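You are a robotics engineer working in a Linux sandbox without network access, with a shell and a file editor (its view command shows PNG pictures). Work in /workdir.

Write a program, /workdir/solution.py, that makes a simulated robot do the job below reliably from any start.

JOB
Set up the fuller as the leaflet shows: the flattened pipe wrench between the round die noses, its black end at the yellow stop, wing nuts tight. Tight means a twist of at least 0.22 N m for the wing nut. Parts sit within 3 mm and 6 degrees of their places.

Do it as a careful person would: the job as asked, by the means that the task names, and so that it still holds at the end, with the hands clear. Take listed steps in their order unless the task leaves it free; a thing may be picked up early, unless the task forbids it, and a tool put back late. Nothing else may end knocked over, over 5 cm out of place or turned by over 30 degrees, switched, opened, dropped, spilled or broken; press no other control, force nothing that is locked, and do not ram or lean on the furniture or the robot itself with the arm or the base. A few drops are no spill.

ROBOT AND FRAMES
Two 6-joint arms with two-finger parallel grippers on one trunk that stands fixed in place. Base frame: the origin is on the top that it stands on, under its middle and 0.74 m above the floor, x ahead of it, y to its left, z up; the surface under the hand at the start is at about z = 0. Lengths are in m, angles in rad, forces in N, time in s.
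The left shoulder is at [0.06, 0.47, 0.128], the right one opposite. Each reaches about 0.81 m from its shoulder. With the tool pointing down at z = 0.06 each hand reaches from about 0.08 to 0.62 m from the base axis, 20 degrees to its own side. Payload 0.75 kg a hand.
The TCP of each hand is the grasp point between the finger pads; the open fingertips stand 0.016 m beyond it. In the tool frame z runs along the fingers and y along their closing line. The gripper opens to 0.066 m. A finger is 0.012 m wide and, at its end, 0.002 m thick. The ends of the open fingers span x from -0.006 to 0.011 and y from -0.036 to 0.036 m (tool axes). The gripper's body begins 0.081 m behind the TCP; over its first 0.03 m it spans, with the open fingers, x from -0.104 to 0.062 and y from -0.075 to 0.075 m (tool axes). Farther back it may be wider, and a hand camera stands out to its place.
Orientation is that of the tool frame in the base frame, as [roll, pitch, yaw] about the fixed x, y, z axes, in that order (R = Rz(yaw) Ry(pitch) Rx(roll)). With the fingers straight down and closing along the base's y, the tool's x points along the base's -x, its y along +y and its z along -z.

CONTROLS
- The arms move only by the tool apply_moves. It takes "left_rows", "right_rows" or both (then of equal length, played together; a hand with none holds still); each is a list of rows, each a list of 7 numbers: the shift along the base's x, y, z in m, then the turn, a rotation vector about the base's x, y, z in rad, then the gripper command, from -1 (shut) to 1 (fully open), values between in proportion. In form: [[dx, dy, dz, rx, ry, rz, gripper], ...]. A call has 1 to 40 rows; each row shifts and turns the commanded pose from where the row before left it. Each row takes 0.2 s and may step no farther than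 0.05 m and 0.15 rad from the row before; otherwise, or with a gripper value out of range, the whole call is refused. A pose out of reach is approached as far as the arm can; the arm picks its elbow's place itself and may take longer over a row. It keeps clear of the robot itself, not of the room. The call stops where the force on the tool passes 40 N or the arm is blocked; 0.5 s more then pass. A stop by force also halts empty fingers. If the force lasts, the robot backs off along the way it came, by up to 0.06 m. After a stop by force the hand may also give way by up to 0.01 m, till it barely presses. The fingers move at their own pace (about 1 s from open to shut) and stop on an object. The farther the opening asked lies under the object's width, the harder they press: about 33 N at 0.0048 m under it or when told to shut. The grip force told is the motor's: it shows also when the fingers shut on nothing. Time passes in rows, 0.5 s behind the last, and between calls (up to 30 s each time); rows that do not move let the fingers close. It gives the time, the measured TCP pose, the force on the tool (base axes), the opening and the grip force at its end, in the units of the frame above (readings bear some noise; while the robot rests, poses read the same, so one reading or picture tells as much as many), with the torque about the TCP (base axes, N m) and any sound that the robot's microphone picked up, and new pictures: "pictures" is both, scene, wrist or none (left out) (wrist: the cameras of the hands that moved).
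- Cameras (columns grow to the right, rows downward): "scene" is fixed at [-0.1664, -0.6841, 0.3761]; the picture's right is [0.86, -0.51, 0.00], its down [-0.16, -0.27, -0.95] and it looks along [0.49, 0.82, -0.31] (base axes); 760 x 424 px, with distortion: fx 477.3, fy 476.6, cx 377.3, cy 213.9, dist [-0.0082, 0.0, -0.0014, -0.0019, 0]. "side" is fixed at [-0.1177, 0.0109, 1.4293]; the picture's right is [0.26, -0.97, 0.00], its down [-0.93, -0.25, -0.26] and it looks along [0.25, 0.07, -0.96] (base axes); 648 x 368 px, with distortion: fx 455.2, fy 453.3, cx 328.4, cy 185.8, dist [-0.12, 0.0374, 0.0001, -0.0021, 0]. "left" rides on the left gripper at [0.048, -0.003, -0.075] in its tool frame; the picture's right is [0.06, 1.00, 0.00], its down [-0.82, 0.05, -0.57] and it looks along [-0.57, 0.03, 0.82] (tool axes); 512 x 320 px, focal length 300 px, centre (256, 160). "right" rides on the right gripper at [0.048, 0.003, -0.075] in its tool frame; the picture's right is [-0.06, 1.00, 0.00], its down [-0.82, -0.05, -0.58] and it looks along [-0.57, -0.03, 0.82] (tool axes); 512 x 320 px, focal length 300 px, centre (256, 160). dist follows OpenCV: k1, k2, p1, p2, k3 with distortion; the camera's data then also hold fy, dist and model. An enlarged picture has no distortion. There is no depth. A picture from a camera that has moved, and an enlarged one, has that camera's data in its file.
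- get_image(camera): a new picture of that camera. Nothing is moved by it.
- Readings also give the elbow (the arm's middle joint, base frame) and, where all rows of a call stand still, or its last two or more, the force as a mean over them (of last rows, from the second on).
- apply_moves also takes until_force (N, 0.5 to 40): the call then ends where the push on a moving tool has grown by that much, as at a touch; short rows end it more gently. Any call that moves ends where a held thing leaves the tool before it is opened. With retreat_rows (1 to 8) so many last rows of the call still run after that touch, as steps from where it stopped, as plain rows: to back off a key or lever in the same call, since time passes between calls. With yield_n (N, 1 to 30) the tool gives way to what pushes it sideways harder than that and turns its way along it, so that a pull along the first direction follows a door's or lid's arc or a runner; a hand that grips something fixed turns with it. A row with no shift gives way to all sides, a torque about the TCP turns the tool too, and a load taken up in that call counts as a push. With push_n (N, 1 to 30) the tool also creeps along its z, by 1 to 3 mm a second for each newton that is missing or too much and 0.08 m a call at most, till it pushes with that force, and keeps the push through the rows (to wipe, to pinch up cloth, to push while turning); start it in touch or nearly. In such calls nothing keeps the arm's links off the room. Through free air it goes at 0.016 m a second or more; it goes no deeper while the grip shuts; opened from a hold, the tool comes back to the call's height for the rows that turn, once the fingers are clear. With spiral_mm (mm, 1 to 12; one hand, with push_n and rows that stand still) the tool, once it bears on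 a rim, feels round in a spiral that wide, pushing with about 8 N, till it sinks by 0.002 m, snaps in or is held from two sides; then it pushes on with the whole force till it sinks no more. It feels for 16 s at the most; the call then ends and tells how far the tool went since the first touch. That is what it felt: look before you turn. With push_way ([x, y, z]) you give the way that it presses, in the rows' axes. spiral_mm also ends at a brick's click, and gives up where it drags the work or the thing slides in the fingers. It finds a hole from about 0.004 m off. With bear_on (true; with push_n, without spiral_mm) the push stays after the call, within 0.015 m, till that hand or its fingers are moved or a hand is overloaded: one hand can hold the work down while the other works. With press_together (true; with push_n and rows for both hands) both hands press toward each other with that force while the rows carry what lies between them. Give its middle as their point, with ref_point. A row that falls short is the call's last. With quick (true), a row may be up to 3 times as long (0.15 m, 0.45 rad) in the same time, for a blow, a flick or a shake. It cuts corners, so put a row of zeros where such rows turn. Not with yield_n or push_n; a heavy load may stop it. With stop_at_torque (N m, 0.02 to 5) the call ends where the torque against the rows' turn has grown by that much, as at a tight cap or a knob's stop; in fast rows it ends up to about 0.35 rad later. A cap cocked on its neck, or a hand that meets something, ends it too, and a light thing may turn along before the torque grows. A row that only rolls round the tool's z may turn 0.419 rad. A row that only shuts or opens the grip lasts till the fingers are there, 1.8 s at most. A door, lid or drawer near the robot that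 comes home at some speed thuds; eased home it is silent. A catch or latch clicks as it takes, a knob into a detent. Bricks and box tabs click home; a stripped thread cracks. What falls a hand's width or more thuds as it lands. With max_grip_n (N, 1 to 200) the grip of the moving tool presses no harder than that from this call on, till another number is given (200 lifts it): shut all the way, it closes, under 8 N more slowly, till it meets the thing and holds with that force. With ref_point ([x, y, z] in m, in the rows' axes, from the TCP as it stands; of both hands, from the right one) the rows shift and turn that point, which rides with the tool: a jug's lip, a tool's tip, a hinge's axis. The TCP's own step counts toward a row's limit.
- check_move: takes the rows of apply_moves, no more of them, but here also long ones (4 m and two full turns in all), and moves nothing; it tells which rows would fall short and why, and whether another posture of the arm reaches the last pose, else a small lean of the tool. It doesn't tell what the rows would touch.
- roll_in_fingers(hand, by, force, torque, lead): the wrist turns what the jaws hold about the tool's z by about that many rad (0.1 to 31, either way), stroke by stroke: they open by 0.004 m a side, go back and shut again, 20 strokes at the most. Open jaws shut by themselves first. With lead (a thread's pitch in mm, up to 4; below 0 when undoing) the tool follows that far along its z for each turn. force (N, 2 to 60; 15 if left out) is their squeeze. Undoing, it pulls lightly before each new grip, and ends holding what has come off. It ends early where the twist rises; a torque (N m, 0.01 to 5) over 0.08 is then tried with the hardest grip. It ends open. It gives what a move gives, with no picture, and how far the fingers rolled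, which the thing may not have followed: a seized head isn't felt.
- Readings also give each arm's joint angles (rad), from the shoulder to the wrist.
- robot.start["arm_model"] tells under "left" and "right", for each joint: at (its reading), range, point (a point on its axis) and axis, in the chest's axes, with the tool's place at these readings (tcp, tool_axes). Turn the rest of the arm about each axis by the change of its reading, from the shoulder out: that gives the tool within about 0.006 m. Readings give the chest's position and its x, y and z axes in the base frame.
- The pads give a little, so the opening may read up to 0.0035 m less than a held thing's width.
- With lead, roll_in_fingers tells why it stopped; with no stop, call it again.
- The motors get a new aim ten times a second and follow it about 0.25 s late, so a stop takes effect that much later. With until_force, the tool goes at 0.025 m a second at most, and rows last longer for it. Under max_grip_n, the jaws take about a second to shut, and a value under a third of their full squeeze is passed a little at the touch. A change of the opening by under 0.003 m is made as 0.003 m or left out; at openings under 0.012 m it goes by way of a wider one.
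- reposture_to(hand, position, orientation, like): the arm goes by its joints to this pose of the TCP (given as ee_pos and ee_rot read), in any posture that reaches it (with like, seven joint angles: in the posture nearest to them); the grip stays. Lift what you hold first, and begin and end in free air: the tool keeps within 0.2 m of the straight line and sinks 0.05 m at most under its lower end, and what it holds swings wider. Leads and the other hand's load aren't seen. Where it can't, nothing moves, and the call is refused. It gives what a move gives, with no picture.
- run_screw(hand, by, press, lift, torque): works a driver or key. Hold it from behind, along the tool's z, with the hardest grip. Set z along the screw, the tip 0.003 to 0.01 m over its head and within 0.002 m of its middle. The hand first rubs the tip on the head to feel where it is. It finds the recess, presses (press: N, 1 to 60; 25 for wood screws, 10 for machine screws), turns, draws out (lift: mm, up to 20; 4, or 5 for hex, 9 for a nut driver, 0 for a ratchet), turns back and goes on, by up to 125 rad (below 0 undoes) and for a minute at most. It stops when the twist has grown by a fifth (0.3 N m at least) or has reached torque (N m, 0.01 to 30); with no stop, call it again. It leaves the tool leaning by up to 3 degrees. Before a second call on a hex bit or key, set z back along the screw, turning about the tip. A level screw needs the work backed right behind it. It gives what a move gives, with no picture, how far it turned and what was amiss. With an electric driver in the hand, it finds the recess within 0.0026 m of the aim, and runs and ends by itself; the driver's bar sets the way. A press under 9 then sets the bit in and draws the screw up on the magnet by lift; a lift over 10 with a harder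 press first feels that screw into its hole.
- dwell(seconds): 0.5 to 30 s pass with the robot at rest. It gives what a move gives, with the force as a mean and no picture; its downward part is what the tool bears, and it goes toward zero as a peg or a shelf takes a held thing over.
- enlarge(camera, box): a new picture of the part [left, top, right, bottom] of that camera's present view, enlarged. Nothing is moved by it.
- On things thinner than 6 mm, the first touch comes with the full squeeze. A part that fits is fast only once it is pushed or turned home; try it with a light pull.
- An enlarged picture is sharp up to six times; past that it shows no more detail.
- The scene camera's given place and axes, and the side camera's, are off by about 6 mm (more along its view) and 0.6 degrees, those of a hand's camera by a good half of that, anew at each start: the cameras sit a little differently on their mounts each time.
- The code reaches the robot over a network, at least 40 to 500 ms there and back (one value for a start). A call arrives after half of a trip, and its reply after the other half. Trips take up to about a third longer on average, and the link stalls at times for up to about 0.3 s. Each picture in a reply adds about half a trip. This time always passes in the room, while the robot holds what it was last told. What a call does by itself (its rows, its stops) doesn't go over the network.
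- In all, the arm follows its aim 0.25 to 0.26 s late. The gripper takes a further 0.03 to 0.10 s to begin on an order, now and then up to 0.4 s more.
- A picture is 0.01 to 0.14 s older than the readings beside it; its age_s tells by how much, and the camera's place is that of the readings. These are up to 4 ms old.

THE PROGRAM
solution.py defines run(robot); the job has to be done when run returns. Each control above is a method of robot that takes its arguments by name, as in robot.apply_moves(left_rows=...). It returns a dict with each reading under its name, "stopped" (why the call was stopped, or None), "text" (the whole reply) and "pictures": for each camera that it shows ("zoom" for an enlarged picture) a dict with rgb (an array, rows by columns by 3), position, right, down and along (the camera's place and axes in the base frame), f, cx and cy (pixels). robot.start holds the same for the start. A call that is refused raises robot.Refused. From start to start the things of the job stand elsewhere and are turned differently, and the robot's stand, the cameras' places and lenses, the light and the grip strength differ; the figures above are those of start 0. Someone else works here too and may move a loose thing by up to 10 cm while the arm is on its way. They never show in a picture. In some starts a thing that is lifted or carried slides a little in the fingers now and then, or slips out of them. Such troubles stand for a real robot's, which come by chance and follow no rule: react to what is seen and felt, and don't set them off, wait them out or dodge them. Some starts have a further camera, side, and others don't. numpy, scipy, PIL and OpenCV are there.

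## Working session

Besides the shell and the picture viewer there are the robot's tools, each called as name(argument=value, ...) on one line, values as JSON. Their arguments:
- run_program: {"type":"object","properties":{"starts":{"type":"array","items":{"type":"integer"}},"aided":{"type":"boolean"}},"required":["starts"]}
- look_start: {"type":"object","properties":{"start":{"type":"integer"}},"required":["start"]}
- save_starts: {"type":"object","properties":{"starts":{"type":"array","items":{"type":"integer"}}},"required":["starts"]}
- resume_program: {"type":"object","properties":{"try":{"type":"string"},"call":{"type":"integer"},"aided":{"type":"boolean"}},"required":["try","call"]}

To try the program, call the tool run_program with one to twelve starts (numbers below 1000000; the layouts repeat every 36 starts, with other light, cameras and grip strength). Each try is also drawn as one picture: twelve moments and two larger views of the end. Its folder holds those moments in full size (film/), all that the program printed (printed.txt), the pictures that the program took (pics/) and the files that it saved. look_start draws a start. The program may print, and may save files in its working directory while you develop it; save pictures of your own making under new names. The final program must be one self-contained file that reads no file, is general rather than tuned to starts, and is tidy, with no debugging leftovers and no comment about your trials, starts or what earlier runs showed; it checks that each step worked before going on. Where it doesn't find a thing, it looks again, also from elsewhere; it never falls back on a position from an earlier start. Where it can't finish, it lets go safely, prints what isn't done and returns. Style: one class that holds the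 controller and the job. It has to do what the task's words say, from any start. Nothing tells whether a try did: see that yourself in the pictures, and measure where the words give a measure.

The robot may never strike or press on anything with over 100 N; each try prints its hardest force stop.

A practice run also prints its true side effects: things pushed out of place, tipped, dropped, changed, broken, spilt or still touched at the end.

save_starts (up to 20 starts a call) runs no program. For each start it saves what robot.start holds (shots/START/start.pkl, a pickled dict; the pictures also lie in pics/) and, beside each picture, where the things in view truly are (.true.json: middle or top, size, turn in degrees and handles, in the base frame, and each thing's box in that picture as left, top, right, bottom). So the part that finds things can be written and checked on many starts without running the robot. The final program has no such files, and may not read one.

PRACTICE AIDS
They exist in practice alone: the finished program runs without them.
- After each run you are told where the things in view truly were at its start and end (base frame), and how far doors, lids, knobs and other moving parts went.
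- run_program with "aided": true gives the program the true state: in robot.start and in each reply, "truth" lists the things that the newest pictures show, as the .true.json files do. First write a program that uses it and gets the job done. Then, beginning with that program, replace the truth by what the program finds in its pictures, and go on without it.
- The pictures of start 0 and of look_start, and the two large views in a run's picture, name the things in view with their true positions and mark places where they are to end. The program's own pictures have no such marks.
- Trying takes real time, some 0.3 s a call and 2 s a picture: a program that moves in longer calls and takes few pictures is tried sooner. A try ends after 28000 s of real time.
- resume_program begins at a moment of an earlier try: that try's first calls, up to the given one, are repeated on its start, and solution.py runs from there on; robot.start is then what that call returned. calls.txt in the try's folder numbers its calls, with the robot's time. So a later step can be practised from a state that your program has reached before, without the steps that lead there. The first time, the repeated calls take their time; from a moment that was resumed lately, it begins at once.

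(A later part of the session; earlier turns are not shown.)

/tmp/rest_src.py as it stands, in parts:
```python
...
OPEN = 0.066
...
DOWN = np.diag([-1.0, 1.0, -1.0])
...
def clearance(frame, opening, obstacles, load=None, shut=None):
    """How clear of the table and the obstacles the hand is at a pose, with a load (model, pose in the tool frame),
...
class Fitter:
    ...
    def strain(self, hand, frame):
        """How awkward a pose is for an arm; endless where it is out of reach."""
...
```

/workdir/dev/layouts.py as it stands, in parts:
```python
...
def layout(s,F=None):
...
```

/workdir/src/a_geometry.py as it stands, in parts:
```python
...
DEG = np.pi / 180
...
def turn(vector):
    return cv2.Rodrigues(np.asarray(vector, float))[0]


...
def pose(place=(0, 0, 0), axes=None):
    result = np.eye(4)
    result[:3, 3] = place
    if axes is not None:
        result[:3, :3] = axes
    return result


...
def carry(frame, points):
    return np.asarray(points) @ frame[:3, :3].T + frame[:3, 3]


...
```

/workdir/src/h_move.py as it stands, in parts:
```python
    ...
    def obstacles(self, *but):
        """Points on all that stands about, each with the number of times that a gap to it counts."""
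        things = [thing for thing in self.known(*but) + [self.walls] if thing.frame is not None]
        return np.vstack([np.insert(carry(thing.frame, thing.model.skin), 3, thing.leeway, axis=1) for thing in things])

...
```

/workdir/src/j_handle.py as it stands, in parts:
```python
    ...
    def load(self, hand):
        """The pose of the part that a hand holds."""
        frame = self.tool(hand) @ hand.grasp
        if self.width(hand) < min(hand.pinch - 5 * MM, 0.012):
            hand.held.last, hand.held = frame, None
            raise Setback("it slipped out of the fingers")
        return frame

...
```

```bash
cd /workdir; awk '$1>=400 && $1<=484' runs/035_start147/trace.txt | grep -v refused | cut -c1-170; grep -E "^[0-9]+ [0-9]+s sleeve" runs/035_start147/trace.txt runs/035_start111/trace.txt runs/035_start75/trace.txt| cut -c1-220 | head -12; python3 - <<'E'
import cv2,glob,numpy as np
fs=[f for r,n in (('147',680),('147',791),('75',420),('75',561),('111',289)) for f in sorted(glob.glob('/workdir/runs/035_start%s/s%04d_exam*'%(r,n)))][:9]
print(fs)
ims=[cv2.imread(f) for f in fs]; ims+=[ims[0]*0]*(9-len(ims))
cv2.imwrite('/tmp/s.jpg',np.vstack([np.hstack(ims[i:i+3]) for i in (0,3,6)]))
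E
```

```text
419 536s LEG sleeve right 7.36 True 22.00 50.00 start 3.57 lean 0 
424 586s   sight sleeve p0.81 0.25 [ 11.7 -12.9  -0.7   1.2  89.1 -27.4]
426 588s   sight sleeve p0.67 0.17 [ 3.9 -3.9  3.1 -1.4 70.5 30.2]
429 592s   sight sleeve p0.45 0.14 [ 0.7 -5.5  2.9  1.3 48.1 35.2]
429 592s SETBACK it has moved
431 594s CHECKPOINT sleeve
471 594s SETBACK no hand can take it
472 630s CHECKPOINT sleeve
484 642s examine [(0.22, [530, -566, 40], [0.9, 0.0, -0.4], 6), (0.17, [572, -553, 17], [1.0, 0.0, -0.1], 2)]
runs/035_start147/trace.txt:31 48s sleeve [(0.51, [181, -78, 0], [0.0, 0.0, 1.0], 0), (0.28, [-61, -339, 0], [0.0, -0.0, 1.0], 0), (0.23, [406, -266, 0], [-0.0, -0.0, 1.0], 0)]
runs/035_start147/trace.txt:77 132s sleeve [(0.1, [531, 523, 0], [0.0, -0.0, 1.0], 0), (0.1, [584, 373, 0], [0.0, 0.0, 1.0], 0), (0.1, [550, 378, 0], [-0.0, -0.0, 1.0], 0)]
runs/035_start147/trace.txt:147 260s sleeve [(0.1, [-152, 242, 0], [0.0, -0.0, 1.0], 0), (0.06, [150, -418, 0], [-0.0, 0.0, 1.0], 0), (0.0, [-163, 263, 0], [-0.0, -0.0, 1.0], 0)]
runs/035_start147/trace.txt:539 716s sleeve [(0.19, [404, -266, 0], [0.0, 0.0, 1.0], 0), (0.18, [-70, -341, 0], [-0.0, 0.0, 1.0], 0), (0.15, [437, -265, 0], [-0.0, 0.0, 1.0], 0)]
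runs/035_start147/trace.txt:606 833s sleeve [(0.11, [529, 538, 0], [0.0, -0.0, 1.0], 0), (0.1, [523, 510, 0], [-0.0, -0.0, 1.0], 0), (0.07, [143, -37, 0], [0.0, 0.0, 1.0], 0)]
runs/035_start147/trace.txt:676 963s sleeve [(0.24, [-63, -339, 0], [0.0, -0.0, 1.0], 0), (0.07, [-154, 231, 0], [0.0, 0.0, 1.0], 0), (0.06, [-160, -189, 0], [0.0, 0.0, 1.0], 0)]
runs/035_start147/trace.txt:714 1022s sleeve [(0.18, [325, 643, 0], [-0.0, 0.0, 1.0], 0), (0.17, [442, -268, 0], [-0.0, 0.0, 1.0], 0), (0.15, [482, 559, 0], [-0.0, 0.0, 1.0], 0)]
runs/035_start147/trace.txt:825 1224s sleeve [(0.22, [500, -265, 0], [0.0, -0.0, 1.0], 0), (0.22, [405, -266, 0], [-0.0, 0.0, 1.0], 0), (0.2, [-73, -342, 0], [-0.0, 0.0, 1.0], 0)]
runs/035_start147/trace.txt:883 1322s sleeve [(0.1, [532, 536, 0], [-0.0, -0.0, 1.0], 0), (0.1, [561, 397, 0], [0.0, 0.0, 1.0], 0), (0.09, [509, 501, 0], [0.0, 0.0, 1.0], 0)]
runs/035_start147/trace.txt:929 1406s sleeve [(0.4, [-62, -339, 0], [0.0, 0.0, 1.0], 0), (0.09, [-142, 238, 0], [0.0, -0.0, 1.0], 0), (0.06, [145, 3, 0], [-0.0, 0.0, 1.0], 0)]
runs/035_start111/trace.txt:31 50s sleeve [(0.53, [182, -79, 0], [0.0, 0.0, 1.0], 0), (0.42, [-61, -340, 0], [-0.0, 0.0, 1.0], 0), (0.19, [419, -269, 0], [0.0, -0.0, 1.0], 0)]
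runs/035_start111/trace.txt:323 526s sleeve [(0.19, [465, -267, 0], [-0.0, 0.0, 1.0], 0), (0.19, [-80, -316, 0], [0.0, -0.0, 1.0], 0), (0.18, [578, 396, 0], [0.0, 0.0, 1.0], 0)]
['/workdir/runs/035_start147/s0680_exam0.jpg', '/workdir/runs/035_start147/s0791_exam0.jpg', '/workdir/runs/035_start75/s0420_exam0.jpg', '/workdir/runs/035_start75/s0561_exam0.jpg', '/workdir/runs/035_start75/s0561_exam1.jpg', '/workdir/runs/035_start75/s0561_exam2.jpg', '/workdir/runs/035_start111/s0289_exam0.jpg']
```

View /tmp/s.jpg

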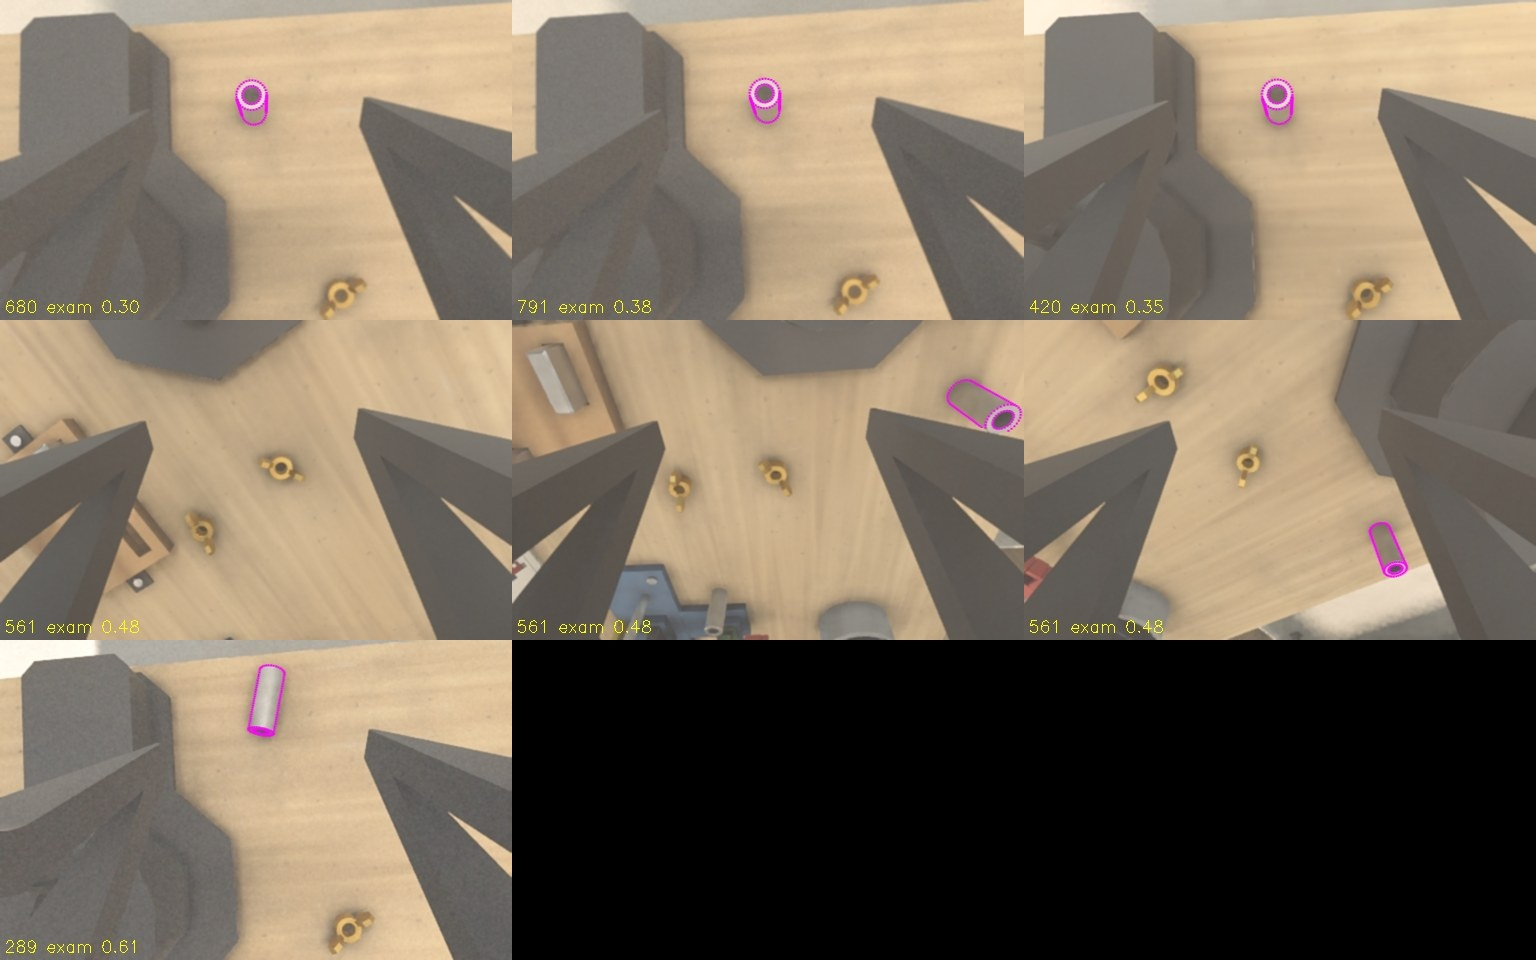

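```bash
cd /workdir; awk '$1>=676 && $1<=680' runs/035_start147/trace.txt | cut -c1-200;  python3 - <<'E'
__name__='x'; exec(open('/workdir/dev/layouts.py').read())
F=layout(3); F.walls.frame=F.base.frame; part=min([p for p in F.parts if p.name=='sleeve'],key=lambda p:p.frame[0,3]); place=part.frame[:3,3].copy(); part.frame=None
ob=F.obstacles(); h=F.hands[1]; np.set_printoptions(precision=2,suppress=True)
for distance in (0.27,0.35):
  for tilt in (40,20,0,-10,-20,-30):
    o=[]
    for yaw in range(0,360,15):
        axes = turn(Z * yaw * DEG) @ DOWN @ turn(Y * tilt * DEG)
        frame = pose(place - axes @ carry(h.mount, distance * (Z - 0.15 * Y)), axes)
        s=F.strain(h,frame)
        if s<np.inf: o.append('%d:%.1f/%.0f'%(yaw,s,clearance(frame,OPEN,ob)*1e3))
    print(distance,tilt,'glance %.0f'%np.degrees(np.arccos(-(frame@h.mount)[2,2])),' '.join(o))
E
```

```text
676 963s sleeve [(0.24, [-63, -339, 0], [0.0, -0.0, 1.0], 0), (0.07, [-154, 231, 0], [0.0, 0.0, 1.0], 0), (0.06, [-160, -189, 0], [0.0, 0.0, 1.0], 0)]
680 973s examine [(0.3, [-64, -339, 0], [0.0, 0.0, 1.0], 0)]
0.27 40 glance 5 0:0.0/36 15:0.0/36 315:0.6/31 330:0.1/32 345:0.0/31
0.27 20 glance 15 
0.27 0 glance 35 
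0.27 -10 glance 45 
0.27 -20 glance 55 150:10.7/12 165:4.9/12 180:0.6/15 195:0.1/36
0.27 -30 glance 65 180:2.7/11 195:0.1/26 210:0.1/82
0.35 40 glance 5 0:0.2/730 15:0.2/730 345:0.3/730
0.35 20 glance 15 
0.35 0 glance 35 
0.35 -10 glance 45 150:0.3/606 165:0.1/606 180:0.1/606 195:0.1/606
0.35 -20 glance 55 150:0.4/516 165:0.1/516 180:0.1/516 195:0.1/516 210:0.1/516
0.35 -30 glance 65 150:2.5/119 165:0.2/206 180:0.2/409 195:0.2/99 210:0.2/93 225:0.2/101
```

```bash
cd /workdir; python3 - <<'E'
import pickle,numpy as np
for r,a,b in (('111',272,283),('147',774,784),('75',634,644),('147',953,959)):
    L=pickle.load(open('runs/035_start%s/log.pkl'%r,'rb')); print(r)
    for i in range(a,b+1):
        nm,kw,R=L[i]
        if nm=='apply_moves' and len(kw['right_rows'])>1 or any('out of reach' in k for k in R): print(' ',i,len(kw['right_rows']),R['right_ee_pos'],np.delete(R['right_joint angles'],2),[R[k][:95] for k in R if 'out of reach' in k])
E
```

```text
111
  272 4 [-0.0309, -0.3032, 0.0575] [ 1.216  0.262  2.498  0.801  1.489 -2.747] []
  274 3 [-0.0524, -0.3119, 0.0511] [ 1.285  0.272  2.552  0.878  1.436 -2.772] ["row 3 (row 3: the arm would meet the robot's body; short by 0.008 m and 0.0 rad)"]
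  275 1 [-0.054, -0.3122, 0.0506] [ 1.295  0.272  2.552  0.883  1.433 -2.773] ["row 1 (row 1: the arm would meet the robot's body; short by 0.006 m and 0.017 rad)"]
  276 1 [-0.0545, -0.3124, 0.0507] [ 1.297  0.272  2.552  0.883  1.433 -2.773] ["row 1 (row 1: the arm would meet the robot's body; short by 0.007 m and 0.0 rad)"]
  277 1 [-0.0545, -0.3125, 0.0507] [ 1.297  0.272  2.553  0.883  1.433 -2.773] ["row 1 (row 1: the arm would meet the robot's body; short by 0.006 m and 0.0 rad)"]
  279 1 [-0.0545, -0.3124, 0.0509] [ 1.297  0.272  2.553  0.883  1.433 -2.773] ["row 1 (row 1: the arm would meet the robot's body; short by 0.006 m and 0.0 rad)"]
  280 1 [-0.0546, -0.3125, 0.0509] [ 1.297  0.272  2.553  0.883  1.433 -2.773] ["row 1 (row 1: the arm would meet the robot's body; short by 0.006 m and 0.0 rad)"]
  281 1 [-0.0546, -0.3126, 0.0509] [ 1.297  0.272  2.553  0.883  1.433 -2.773] ["row 1 (row 1: the arm would meet the robot's body; short by 0.007 m and 0.0 rad)"]
  282 1 [-0.0546, -0.3126, 0.0509] [ 1.297  0.272  2.553  0.883  1.433 -2.773] ["row 1 (row 1: the arm would meet the robot's body; short by 0.006 m and 0.0 rad)"]
147
  775 3 [-0.0459, -0.3092, 0.0532] [ 1.25   0.241  2.56   0.871  1.428 -2.815] ["row 2 (row 2: the arm would meet the robot's body; short by 0.004 m and 0.0 rad)"]
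  776 2 [-0.0461, -0.3092, 0.0531] [ 1.25   0.241  2.56   0.873  1.428 -2.815] ["row 1 (row 1: the arm would meet the robot's body; short by 0.007 m and 0.0 rad)"]
  777 2 [-0.0462, -0.3093, 0.0531] [ 1.25   0.241  2.562  0.873  1.428 -2.815] ["row 1 (row 1: the arm would meet the robot's body; short by 0.007 m and 0.0 rad)"]
  778 2 [-0.0462, -0.3094, 0.0531] [ 1.25   0.241  2.562  0.873  1.428 -2.815] ["row 1 (row 1: the arm would meet the robot's body; short by 0.007 m and 0.0 rad)"]
  780 2 [-0.0463, -0.3096, 0.053] [ 1.25   0.241  2.562  0.873  1.428 -2.815] ["row 1 (row 1: the arm would meet the robot's body; short by 0.007 m and 0.0 rad)"]
  781 2 [-0.0464, -0.3097, 0.053] [ 1.25   0.241  2.562  0.873  1.428 -2.815] ["row 1 (row 1: the arm would meet the robot's body; short by 0.007 m and 0.0 rad)"]
  782 2 [-0.0468, -0.3101, 0.0526] [ 1.251  0.244  2.562  0.873  1.428 -2.815] ["row 1 (row 1: the arm would meet the robot's body; short by 0.007 m and 0.0 rad)"]
  783 2 [-0.0468, -0.3101, 0.0526] [ 1.251  0.244  2.562  0.873  1.428 -2.815] ["row 1 (row 1: the arm would meet the robot's body; short by 0.007 m and 0.0 rad)"]
75
  635 3 [-0.0552, -0.3113, 0.0514] [ 1.299  0.26   2.555  0.89   1.426 -2.761] ["row 3 (row 3: the arm would meet the robot's body; short by 0.007 m and 0.0 rad)"]
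  636 1 [-0.0559, -0.312, 0.0511] [ 1.3    0.26   2.559  0.894  1.422 -2.763] ["row 1 (row 1: the arm would meet the robot's body; short by 0.005 m and 0.0 rad)"]
  637 1 [-0.056, -0.312, 0.0511] [ 1.3    0.26   2.56   0.894  1.422 -2.763] ["row 1 (row 1: the arm would meet the robot's body; short by 0.006 m and 0.0 rad)"]
  638 1 [-0.056, -0.3121, 0.0511] [ 1.3    0.26   2.56   0.894  1.422 -2.763] ["row 1 (row 1: the arm would meet the robot's body; short by 0.005 m and 0.0 rad)"]
  640 1 [-0.0561, -0.3123, 0.0511] [ 1.302  0.26   2.56   0.894  1.422 -2.763] ["row 1 (row 1: the arm would meet the robot's body; short by 0.005 m and 0.0 rad)"]
  641 1 [-0.0562, -0.3124, 0.0511] [ 1.302  0.26   2.56   0.894  1.422 -2.763] ["row 1 (row 1: the arm would meet the robot's body; short by 0.005 m and 0.0 rad)"]
  642 1 [-0.0562, -0.3125, 0.0511] [ 1.302  0.26   2.56   0.894  1.422 -2.763] ["row 1 (row 1: the arm would meet the robot's body; short by 0.005 m and 0.0 rad)"]
  643 1 [-0.0562, -0.3125, 0.051] [ 1.302  0.26   2.56   0.894  1.422 -2.763] ["row 1 (row 1: the arm would meet the robot's body; short by 0.005 m and 0.0 rad)"]
147
  954 4 [-0.0336, -0.3022, 0.0589] [ 1.236  0.272  2.485  0.805  1.503 -2.735] []
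  956 3 [-0.0598, -0.3132, 0.0492] [ 1.328  0.278  2.55   0.892  1.424 -2.772] []
```

```bash
cd /workdir; ls; wc -l src/*.py; cat /tmp/ed.py; cat dev/build.py
```

```text
dev
pics
runs
shots
solution.py
src
start0
   194 src/a_geometry.py
   101 src/b_models.py
   370 src/c_vision.py
   102 src/d_arm.py
    60 src/e_parts.py
   114 src/f_core.py
   171 src/g_find.py
   163 src/h_move.py
   150 src/i_plan.py
   367 src/j_handle.py
     4 src/z_run.py
  1796 total
def sub(path, old, new, count=1):
    path='/workdir/src/'+path
    s=open(path).read(); assert old in s, (path, old[:70]); open(path,'w').write(s.replace(old,new,count))
import glob,sys,re
src=''.join(open(f).read() for f in sorted(glob.glob('/workdir/src/*.py')))
if 'final' in sys.argv:
    src=''.join(l for l in src.splitlines(True) if not l.rstrip().endswith('# dev'))
else:
    src+=open('/workdir/dev/hooks.py').read()
    for extra in sys.argv[1:]: src+='\n'+open(extra).read()
compile(src,'solution.py','exec'); open('/workdir/solution.py','w').write(src); print(len(src.splitlines()),'lines')
```

```bash
cd /workdir; cat src/i_plan.py
```

```text
    # ------------------------------------------------------------ choosing hands, grasps and places to pass things on

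    def strain(self, hand, frame):
        """How awkward a pose is for an arm; endless where it is out of reach."""
        if length(carry(frame, hand.arm.wrist) - hand.arm.points[1]) > 0.63:
            return np.inf
        joints = self.joints_for(hand, frame)
        spare = np.minimum(joints - hand.arm.limits[:, 0], hand.arm.limits[:, 1] - joints)
        inward = length(backed(frame, 0.05)[:3, 3] - hand.arm.points[1] * (1, 1, 0.27))
        if (spare < (0.012, 0.05, 0.05, 0.05, 0.05, 0.05)).any() or joints[2] < 0.42 or inward < 0.155:
            return np.inf
        near_limits = (np.maximum(1 - spare / (0.05, 0.3, 0.25, 0.4, 0.3, 0.4), 0) ** 2).sum() + (max(0.205 - inward, 0) / 0.015) ** 2
        return (max(0.9 - joints[2], 0) / 0.35) ** 2 + near_limits + 0.02 * joints[5] ** 2

    def burden(self, hand, tool, load):
        """How hard it is on the shoulder to lift something heavy at this place; endless where it is too weak."""
        points = forward(hand.arm, self.joints_for(hand, tool))[2]
        lever = np.linalg.norm((np.vstack([points[2], points[4], load]) - points[1])[:, :2], axis=1).sum()
        return (max(lever - 1.36, 0) / 0.04) ** 2 if lever < 1.48 else np.inf

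    def hold(self, hand, kind, grasp, frame, rise, obstacles, lean=0, aside=0):
        """The best way for a hand to have a grasp on a part at a pose: its cost, the pose among the alike ones, the opening.
        A hand that leans sideways, or stands aside (1 or -1) as far as it can, tips or drags the part into its grasp as it closes."""
        grip = grasp.frame @ pose(PAD) @ spun(X * lean * DEG) @ pose(Y * aside * ((OPEN - grasp.width) / 2 - 4.5 * MM) - PAD)
        tips = np.vstack([finger_points(FINGER[0], side, grasp.width + 0.01) for side in BOTH])
        options, floor, rise_across = [], max(lowest(kind.model, frame), 0), abs(np.sin(lean * DEG)) * grasp.width
        for alike in kind.alike:
            tool = raised(frame @ alike @ grip, rise_across / 2)
            tilt, glance = np.arccos(np.clip([-tool[2, 2], -tool[2, :3] @ hand.mount[:3, 2]], -1, 1)) / DEG
            lift = max(floor + 2 * MM - carry(tool, tips)[:, 2].min(), 0)
            if tilt < 82 and lift < 4 * MM and not (kind.heavy and rise_across > 6 * MM):
                tool = raised(tool, lift)
                cost = 0.5 * (tilt / 30) ** 2 + (max(glance - 50, 0) / 15) ** 2 + abs(lean) / 4 + 2 * abs(aside) + lift / (2 * MM)
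                cost += self.strain(hand, tool) / 2
                if cost < np.inf:
                    cost += self.strain(hand, raised(tool, rise)) / 2 + (self.burden(hand, tool, frame[:3, 3]) if kind.heavy else 0)
                options.append((cost, frame @ alike, tool, lift))
        best, wary = Record(cost=np.inf), self.mishaps[hand.name, grasp.width, kind.paint] ** 2
        for cost, place, tool, lift in sorted(options, key=lambda option: option[0]):
            for extra in (OPEN,) if aside else (0.03, 0.018, 0.01):
                least = cost + wary + 15 * max(0.03 - extra, 0)
                if least < best.cost:
                    opening = min(grasp.width + extra, OPEN)
                    room = clearance(tool, opening, obstacles, shut=grasp.width)
                    total = least + (max(0.012 - room, 0) / 0.006) ** 2
                    if room > 2.5 * MM and total < best.cost:
                        best = Record(cost=total, frame=place, grip=inverse(place) @ tool, opening=opening, lean=lean, lift=lift)
        return best

    def holds(self, kind, frame, rise, obstacles, *slant):
        """For each hand and grasp that can have a part at a pose, how it does so; the best first."""
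        found = [(hand, grasp, self.hold(hand, kind, grasp, frame, rise, obstacles, *slant)) for hand in self.hands for grasp in kind.grasps]
        return sorted((one for one in found if one[2].cost < np.inf), key=lambda one: one[2].cost)

    def admits(self, hand, hold):
        """Whether the robot's own controller lets the hand get to a hold and up from it."""
        tool = hold.frame @ hold.grip
        way = [self.nearest_joints(hand, frame) for frame in (backed(tool, 0.07), tool, raised(tool, 0.028))]
        return self.allowed(hand, [self.lifted(hand, joints, 0.2, 0.55) for joints in (hand.joints, way[0])] + way)

    def pickings(self, part, obstacles):
        """The holds that pick a part up; slanting ones too if the others are awkward. Near a shoulder the controller has a say."""
        starts, slants = [], [(0, 0)] + [(sign * lean, sign * aside) for lean, aside in SLANTS for sign in BOTH]
        for spin, (lean, aside) in itertools.product((0, 7.5, 3.75, 11.25) if part.kind.turns > 2 else (0,), slants):
            if all(not spin and start.cost > 2 + abs(lean) / 4 + 2 * abs(aside) for _, _, start in starts):
                holds = self.holds(part.kind, part.frame @ spun(Z * spin * DEG), 0.025, obstacles, lean, aside)
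                for hand, grasp, start in holds[:12 if lean or aside else None]:
                    if length(part.frame[:2, 3] - hand.arm.points[1, :2]) > 0.25 or self.admits(hand, start):
                        starts.append((hand, grasp, start))
        return starts

    def legs(self, kind, starts, spot, obstacles):
        """The ways to bring a part from one of the starting holds to a spot on the table, best first."""
        found = [Record(hand=hand, grasp=grasp, start=start, end=self.hold(hand, kind, grasp, spot, 0.025, obstacles), goal=None, towed=False)
                 for hand, grasp, start in starts]
        for leg in found:
            leg.cost = leg.start.cost + leg.end.cost + leg.grasp.cost
        return sorted((leg for leg in found if leg.cost < np.inf), key=lambda leg: leg.cost)

    def free_spots(self, kind, lying, hands, obstacles):
        """Poses on the bare table for a part in this stance, the handiest for the hands first."""
        wrench = self.kinds["wrench"]
        nearest = cKDTree(np.vstack([obstacles[obstacles[:, 2] < 0.2, :2], carry(self.base.frame @ wrench.goals[0], wrench.model.skin)[:, :2]]))
        spots = []
        for yaw in np.arange(0, 2 * np.pi / (kind.turns if lying[2, 2] > 0.9 else 1) - 1e-6, 30 * DEG):
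            frame = spun(Z * yaw) @ lying
            places = np.array(list(itertools.product(np.arange(0.08, 0.46, 0.025), np.arange(-0.4, 0.41, 0.025))))
            points = carry(frame, kind.model.skin[::len(kind.model.skin) // 40 + 1])[:, :2]
            room = nearest.query(places[:, None] + points)[0].min(axis=1)
            costs = (np.maximum(0.06 - room, 0) / 0.025) ** 2
            for hand, comfortable in hands:
                ahead, inward = ((places - hand.arm.points[1, :2]) * (1, -hand.side)).T
                radius, behind = np.hypot(ahead, inward), inward * np.cos(WAIST_LIMIT) - ahead * np.sin(WAIST_LIMIT)
                costs += ((np.maximum([radius - comfortable, 0.3 - radius, behind + 0.53 - comfortable], 0) / 0.03) ** 2).sum(axis=0)
            spots += [(cost, nudged(frame, place)) for cost, place, free in zip(costs, places, room) if free > 0.022]
        chosen = []
        for _, frame in sorted(spots, key=lambda spot: spot[0]):
            if all(length(gap(frame, other) * (1, 1, 1, 0.1, 0.1, 0.1)) > 0.03 for other in chosen):
                chosen.append(frame)
                yield frame

    def plan(self, part, starts, goal, direct):
        """The legs from one of the starting holds that take a part to its goal (if direct), or to a spot on the table on the way."""
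        kind, obstacles = part.kind, self.obstacles(part)
        ends = self.holds(kind, self.base.frame @ goal, kind.entry + 0.012, obstacles)
        for _, grasp, end in ends:
            end.cost = 2 * end.cost + grasp.fitting
        legs = [Record(hand=hand, grasp=grasp, start=start, end=end, cost=start.cost + end.cost + grasp.cost, goal=goal, towed=False)
                for hand, grasp, start in starts for other, same, end in ends if direct and other is hand and same is grasp]
        for lying in kind.stances:
            best = min((leg.cost for leg in legs), default=np.inf)
            if best < DETOUR_COST and (lying is not kind.stances[0] or lying[2, 2] < 0.9):
                break
            for giver, taker in itertools.product(self.hands, repeat=2):
                firsts = [start for start in starts if start[0] is giver]
                lasts = [end for end in ends if end[0] is taker]
                if firsts and lasts:
                    spots = self.free_spots(kind, lying, [(giver, 0.54), (taker, 0.51)], obstacles)
                    legs += self.relays(kind, firsts, lasts, spots, obstacles, min((leg.cost for leg in legs), default=np.inf))
        return legs

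    def relays(self, kind, firsts, lasts, spots, obstacles, best):
        """Legs from one of the first holds to a spot, best if one of the last holds goes on from it. Stops where none would beat the best."""
        least, legs = RELAY_COST + sum(min(hold.cost for _, _, hold in holds) for holds in (firsts, lasts)), []
        for index, spot in enumerate(itertools.islice(spots, 60)):
            if best < least + 0.15 * index:
                break
            onward = self.legs(kind, lasts, spot, obstacles)
            for leg in self.legs(kind, firsts, spot, obstacles)[:3] if onward or index < 8 and best > DETOUR_COST else ():
                leg.cost += RELAY_COST + (onward[0].cost if onward else DETOUR_COST)
                legs.append(leg)
                best = min(best, leg.cost)
        return legs

    def tows(self, part):
        """Legs that slide a part that is hard to pick up over the table, to where it is easier."""
        towed, obstacles = part.kind.towed, self.obstacles(part)
        starts, low = self.holds(towed, part.frame, 0.025, obstacles), cKDTree(obstacles[obstacles[:, 2] < 0.03, :2])
        for angle, distance in itertools.product(np.arange(0, 360, 30) * DEG, (0.05, 0.09)):
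            way = [nudged(part.frame, turn(Z * angle) @ X * share * distance) for share in np.linspace(0, 1, 7)]
            room = [low.query(carry(frame, part.model.skin)[:, :2])[0].min() for frame in way]
            for _, _, onward in self.holds(part.kind, way[-1], 0.025, obstacles)[:1] if min(room) >= min(room[0], 0.015) else ():
                for leg in self.legs(towed, starts, way[-1], obstacles)[:4]:
                    leg.cost, leg.towed = leg.cost + TOW_COST + onward.cost, True
                    yield leg

    def possible(self, leg):
        self.make_room(leg.hand)
        return self.admits(leg.hand, leg.start) and self.admits(leg.hand, leg.end)
```

```bash
cd /workdir; cat src/h_move.py
```

```text
    # ------------------------------------------------------------ moving

    def note(self, reply):
        self.now = reply
        for hand in self.hands:
            joints = backward(hand.arm, self.reading(hand))
            self.forget(hand, length((joints - hand.joints) * (1, 1, 1, 1, 1, 0.3)) / 0.3)
            hand.joints = joints

    def width(self, hand):
        return self.now[hand.name + "_width"]

    def bears(self, hand):
        """Whether something pushes the hand up harder than its joints' friction could."""
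        return self.now[hand.name + "_ft_force"][2] > BEARING

    def aim(self, hand):
        """The joint angles that the arm is being told to hold."""
        return hand.joints + sag(hand.joints) + hand.slack

    def send(self, hand, rows, **options):
        self.note(self.robot.apply_moves(**{hand.name + "_rows": rows}, **options))
        if self.now["stopped"]:
            self.trace("stopped", self.now["stopped"])  # dev
        return not self.now["stopped"]

    def aims(self, hand, stations, pace, quick=False):
        """The joint angles to ask for, row by row, so that the arm goes through these stations: each joint is led by its friction."""
        aims, lead = [self.aim(hand)], np.clip(hand.slack, -STICTION, STICTION)
        angle = 0.33 if quick else min(4 * pace, 0.12)
        stations = in_steps(hand.arm, [hand.joints] + list(stations), pace, angle)
        for last, joints in zip(stations, stations[1:]):
            lead = np.clip(lead + 6 * (joints - last), -STICTION, STICTION)
            aims.append(joints + sag(joints) + lead)
        return in_steps(hand.arm, aims, 0.047, max(angle + 0.02, 0.14))

    def glide(self, hand, stations, pace=TRAVEL_PACE, touching=False, **options):
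        """Move through joint stations. Tells whether the arm kept up with them to the end."""
        aims = self.aims(hand, stations, pace, options.get("quick"))
        calls = [aims[first:first + 41] for first in range(0, len(aims) - 1, 40)]
        finished = all(self.send(hand, rows_through(hand.arm, call, hand.opening), **options) and abs(call[-1] - hand.joints).max() < 0.25 for call in calls)
        hand.slack = aims[-1] - hand.joints - sag(hand.joints) if finished else np.zeros(6)
        if not touching:
            hand.slack = np.clip(hand.slack, -STICTION, STICTION)
        return finished

    def sweep(self, hand, frames, pace, **options):
        """Move the tool through poses that lie close together, or as near to them as the arm reaches without winding a joint round."""
        stations = np.unwrap([hand.joints] + [self.nearest_joints(hand, frame) for frame in frames], axis=0)[1:]
        return self.glide(hand, np.clip(stations, *hand.arm.limits.T), pace, **options)

    def line(self, hand, target, pace=0.012, **options):
        start = self.tool(hand)
        step = gap(start, target)
        shares = np.linspace(0, 1, int(max(length(step[:3]) / pace, length(step[3:]) / 0.1)) + 2)[1:]
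        return self.sweep(hand, [nudged(start, share * step) for share in shares], 1.2 * pace, **options)

    def nearest_joints(self, hand, frame, reach=0.604):
        """The joint angles for a pose, or for one close to it that is within the arm's reach and limits."""
        joints = self.joints_for(hand, frame)
        wrist = carry(forward(hand.arm, joints)[0], hand.arm.wrist)
        if length(wrist - hand.arm.points[1]) > reach:
            joints = self.joints_for(hand, drawn_in(hand.arm, frame, reach - 0.003))
        return np.clip(joints, *hand.arm.limits.T)

    def trim(self, hand, target, tolerance=1 * MM, point=PAD):
        """Move to a pose and correct by the readings until a point of the tool is within the tolerance."""
        for attempt in range(4):
            miss = gap(self.tool(hand) @ pose(point), target @ pose(point))
            if self.bears(hand) and miss[2] < 0:
                target = raised(target, 0.5 * MM - miss[2])
            elif length(miss * (1, 1, 0.5, 0.06, 0.06, 0.06)) < tolerance:
                break
            if not self.line(hand, target):
                raise Setback("the hand met something")

    def set_opening(self, hand, opening):
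        hand.opening = opening
        self.send(hand, rows_through(hand.arm, [hand.joints] * 2, opening))

    def picture(self, hand):
        self.send(hand, rows_through(hand.arm, [hand.joints] * 2, hand.opening), pictures="wrist")
        return self.now["pictures"][hand.name]

    def look(self, hand):
        return self.view(hand, self.picture(hand), hand.joints, self.width(hand))

    # ------------------------------------------------------------ keeping clear

    def obstacles(self, *but):
        """Points on all that stands about, each with the number of times that a gap to it counts."""
        things = [thing for thing in self.known(*but) + [self.walls] if thing.frame is not None]
        return np.vstack([np.insert(carry(thing.frame, thing.model.skin), 3, thing.leeway, axis=1) for thing in things])

    def lifted(self, hand, joints, height, reach):
        """The posture that has the hand and its load above a height, the wrist within a reach of the shoulder, and the waist off its limit."""
        frame = self.tool(hand, joints)
        bottom = min(carry(frame, PAD)[2], lowest(hand.held.model, frame @ hand.grasp) if hand.held else np.inf)
        joints = self.nearest_joints(hand, raised(frame, max(height - bottom, 0)), reach)
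        return np.r_[np.clip(joints[0], 0.03 - WAIST_LIMIT, WAIST_LIMIT - 0.03), joints[1:]] if height else joints

    def detours(self, hand, end):
        """The corners of ways to a posture: up and straight across, or else by the open air ahead, where the tool turns."""
        start = hand.joints
        far = length(self.tool(hand, end)[:2, 3] - self.tool(hand)[:2, 3]) > 0.06
        for height, reach in itertools.product((0.085, 0.125, 0.16, 0.21, 0.29) if far else (0, 0.085, 0.125, 0.16), (0.6, 0.52, 0.42)):
            yield [self.lifted(hand, joints, height, limit) for joints, limit in ((start, 0.6), (start, reach), (end, reach), (end, 0.6))]
        for height, y in itertools.product((0.125, 0.2), (0.12, 0.3)):
            ahead = [self.nearest_joints(hand, pose((0.28, y * hand.side, height + 0.04), self.tool(hand, joints)[:3, :3])) for joints in (start, end)]
            yield [self.lifted(hand, start, height, 0.6), *ahead, self.lifted(hand, end, height, 0.6)]

    def routes(self, hand, end):
        """Ways through joint space to a posture: those with room to spare, then the least tight of the others."""
        obstacles, load, options = self.obstacles(), hand.held and (hand.held.model, hand.grasp), []
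        for corners in self.detours(hand, end):
            frames = [self.tool(hand, joints) for joints in in_steps(hand.arm, [hand.joints] + corners + [end], 0.03, 0.25)]
            spans = np.array([length(gap(*pair) * (1, 1, 1, 0.08, 0.08, 0.08)) for pair in zip(frames, frames[1:])])
            wanted = np.minimum(0.03, 0.004 + 0.4 * np.minimum(spans.cumsum(), spans.sum() - spans.cumsum()))[:-1]
            room = np.array([clearance(frame, self.width(hand), obstacles, load) for frame in frames[1:-1]])
            if (room >= wanted).all():
                yield corners + [end]
            else:
                options.append((spans.sum() + 40 * np.maximum(wanted - room, 0).sum() + 4 * (room < 1.5 * MM).sum(), corners + [end]))
        self.trace("tight route", min(cost for cost, _ in options) if options else None)  # dev
        yield from (corners for _, corners in sorted(options, key=lambda option: option[0])[:4])

    def in_reach(self, hand, aims):
        """Whether the robot's own controller would follow these aims, or the first 40 of them."""
        reply = self.robot.check_move(**{hand.name + "_rows": rows_through(hand.arm, aims[:41], hand.opening)})["text"]
        if "every row is in reach" not in reply:  # dev
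            self.trace("refused", reply[:300])  # dev
        return "every row is in reach" in reply

    def allowed(self, hand, corners):
        return self.in_reach(hand, in_steps(hand.arm, [self.aim(hand)] + [joints + sag(joints) for joints in corners], 0.12, 0.6))

    def travel(self, hand, end):
        """Go to a posture through free air. A way that grazes what the controller allows is the last resort, and is gone bit by bit."""
        grazing = []
        for corners in itertools.islice(self.routes(hand, end), 6):
            if self.allowed(hand, corners):
                stations = [hand.joints]
                for corner in corners:
                    stations += [corner, corner] if length(corner - stations[-1]) > 0.01 else []
                stations = stations[1:-1] + [end]
                if self.in_reach(hand, self.aims(hand, stations, TRAVEL_PACE)):
                    bits = [stations]
                    break
                grazing = grazing or [[joints] for joints in in_steps(hand.arm, [hand.joints] + corners, 0.06, 0.4)[1:]]
        else:
            bits = grazing
        if not bits or not all(self.glide(hand, bit) for bit in bits):
            raise Setback("the way there is blocked")

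    def make_room(self, hand):
        for other in self.hands:
            if other is not hand and other.side * self.tool(other)[1, 3] < 0.43:
                self.park(other)

    def park(self, hand):
        joints = self.joints_for(hand, pose((0.26, 0.48 * hand.side, 0.24), DOWN))
        self.travel(hand, np.r_[joints[:5], np.clip(hand.joints[5], -1.5, 1.5)])
```

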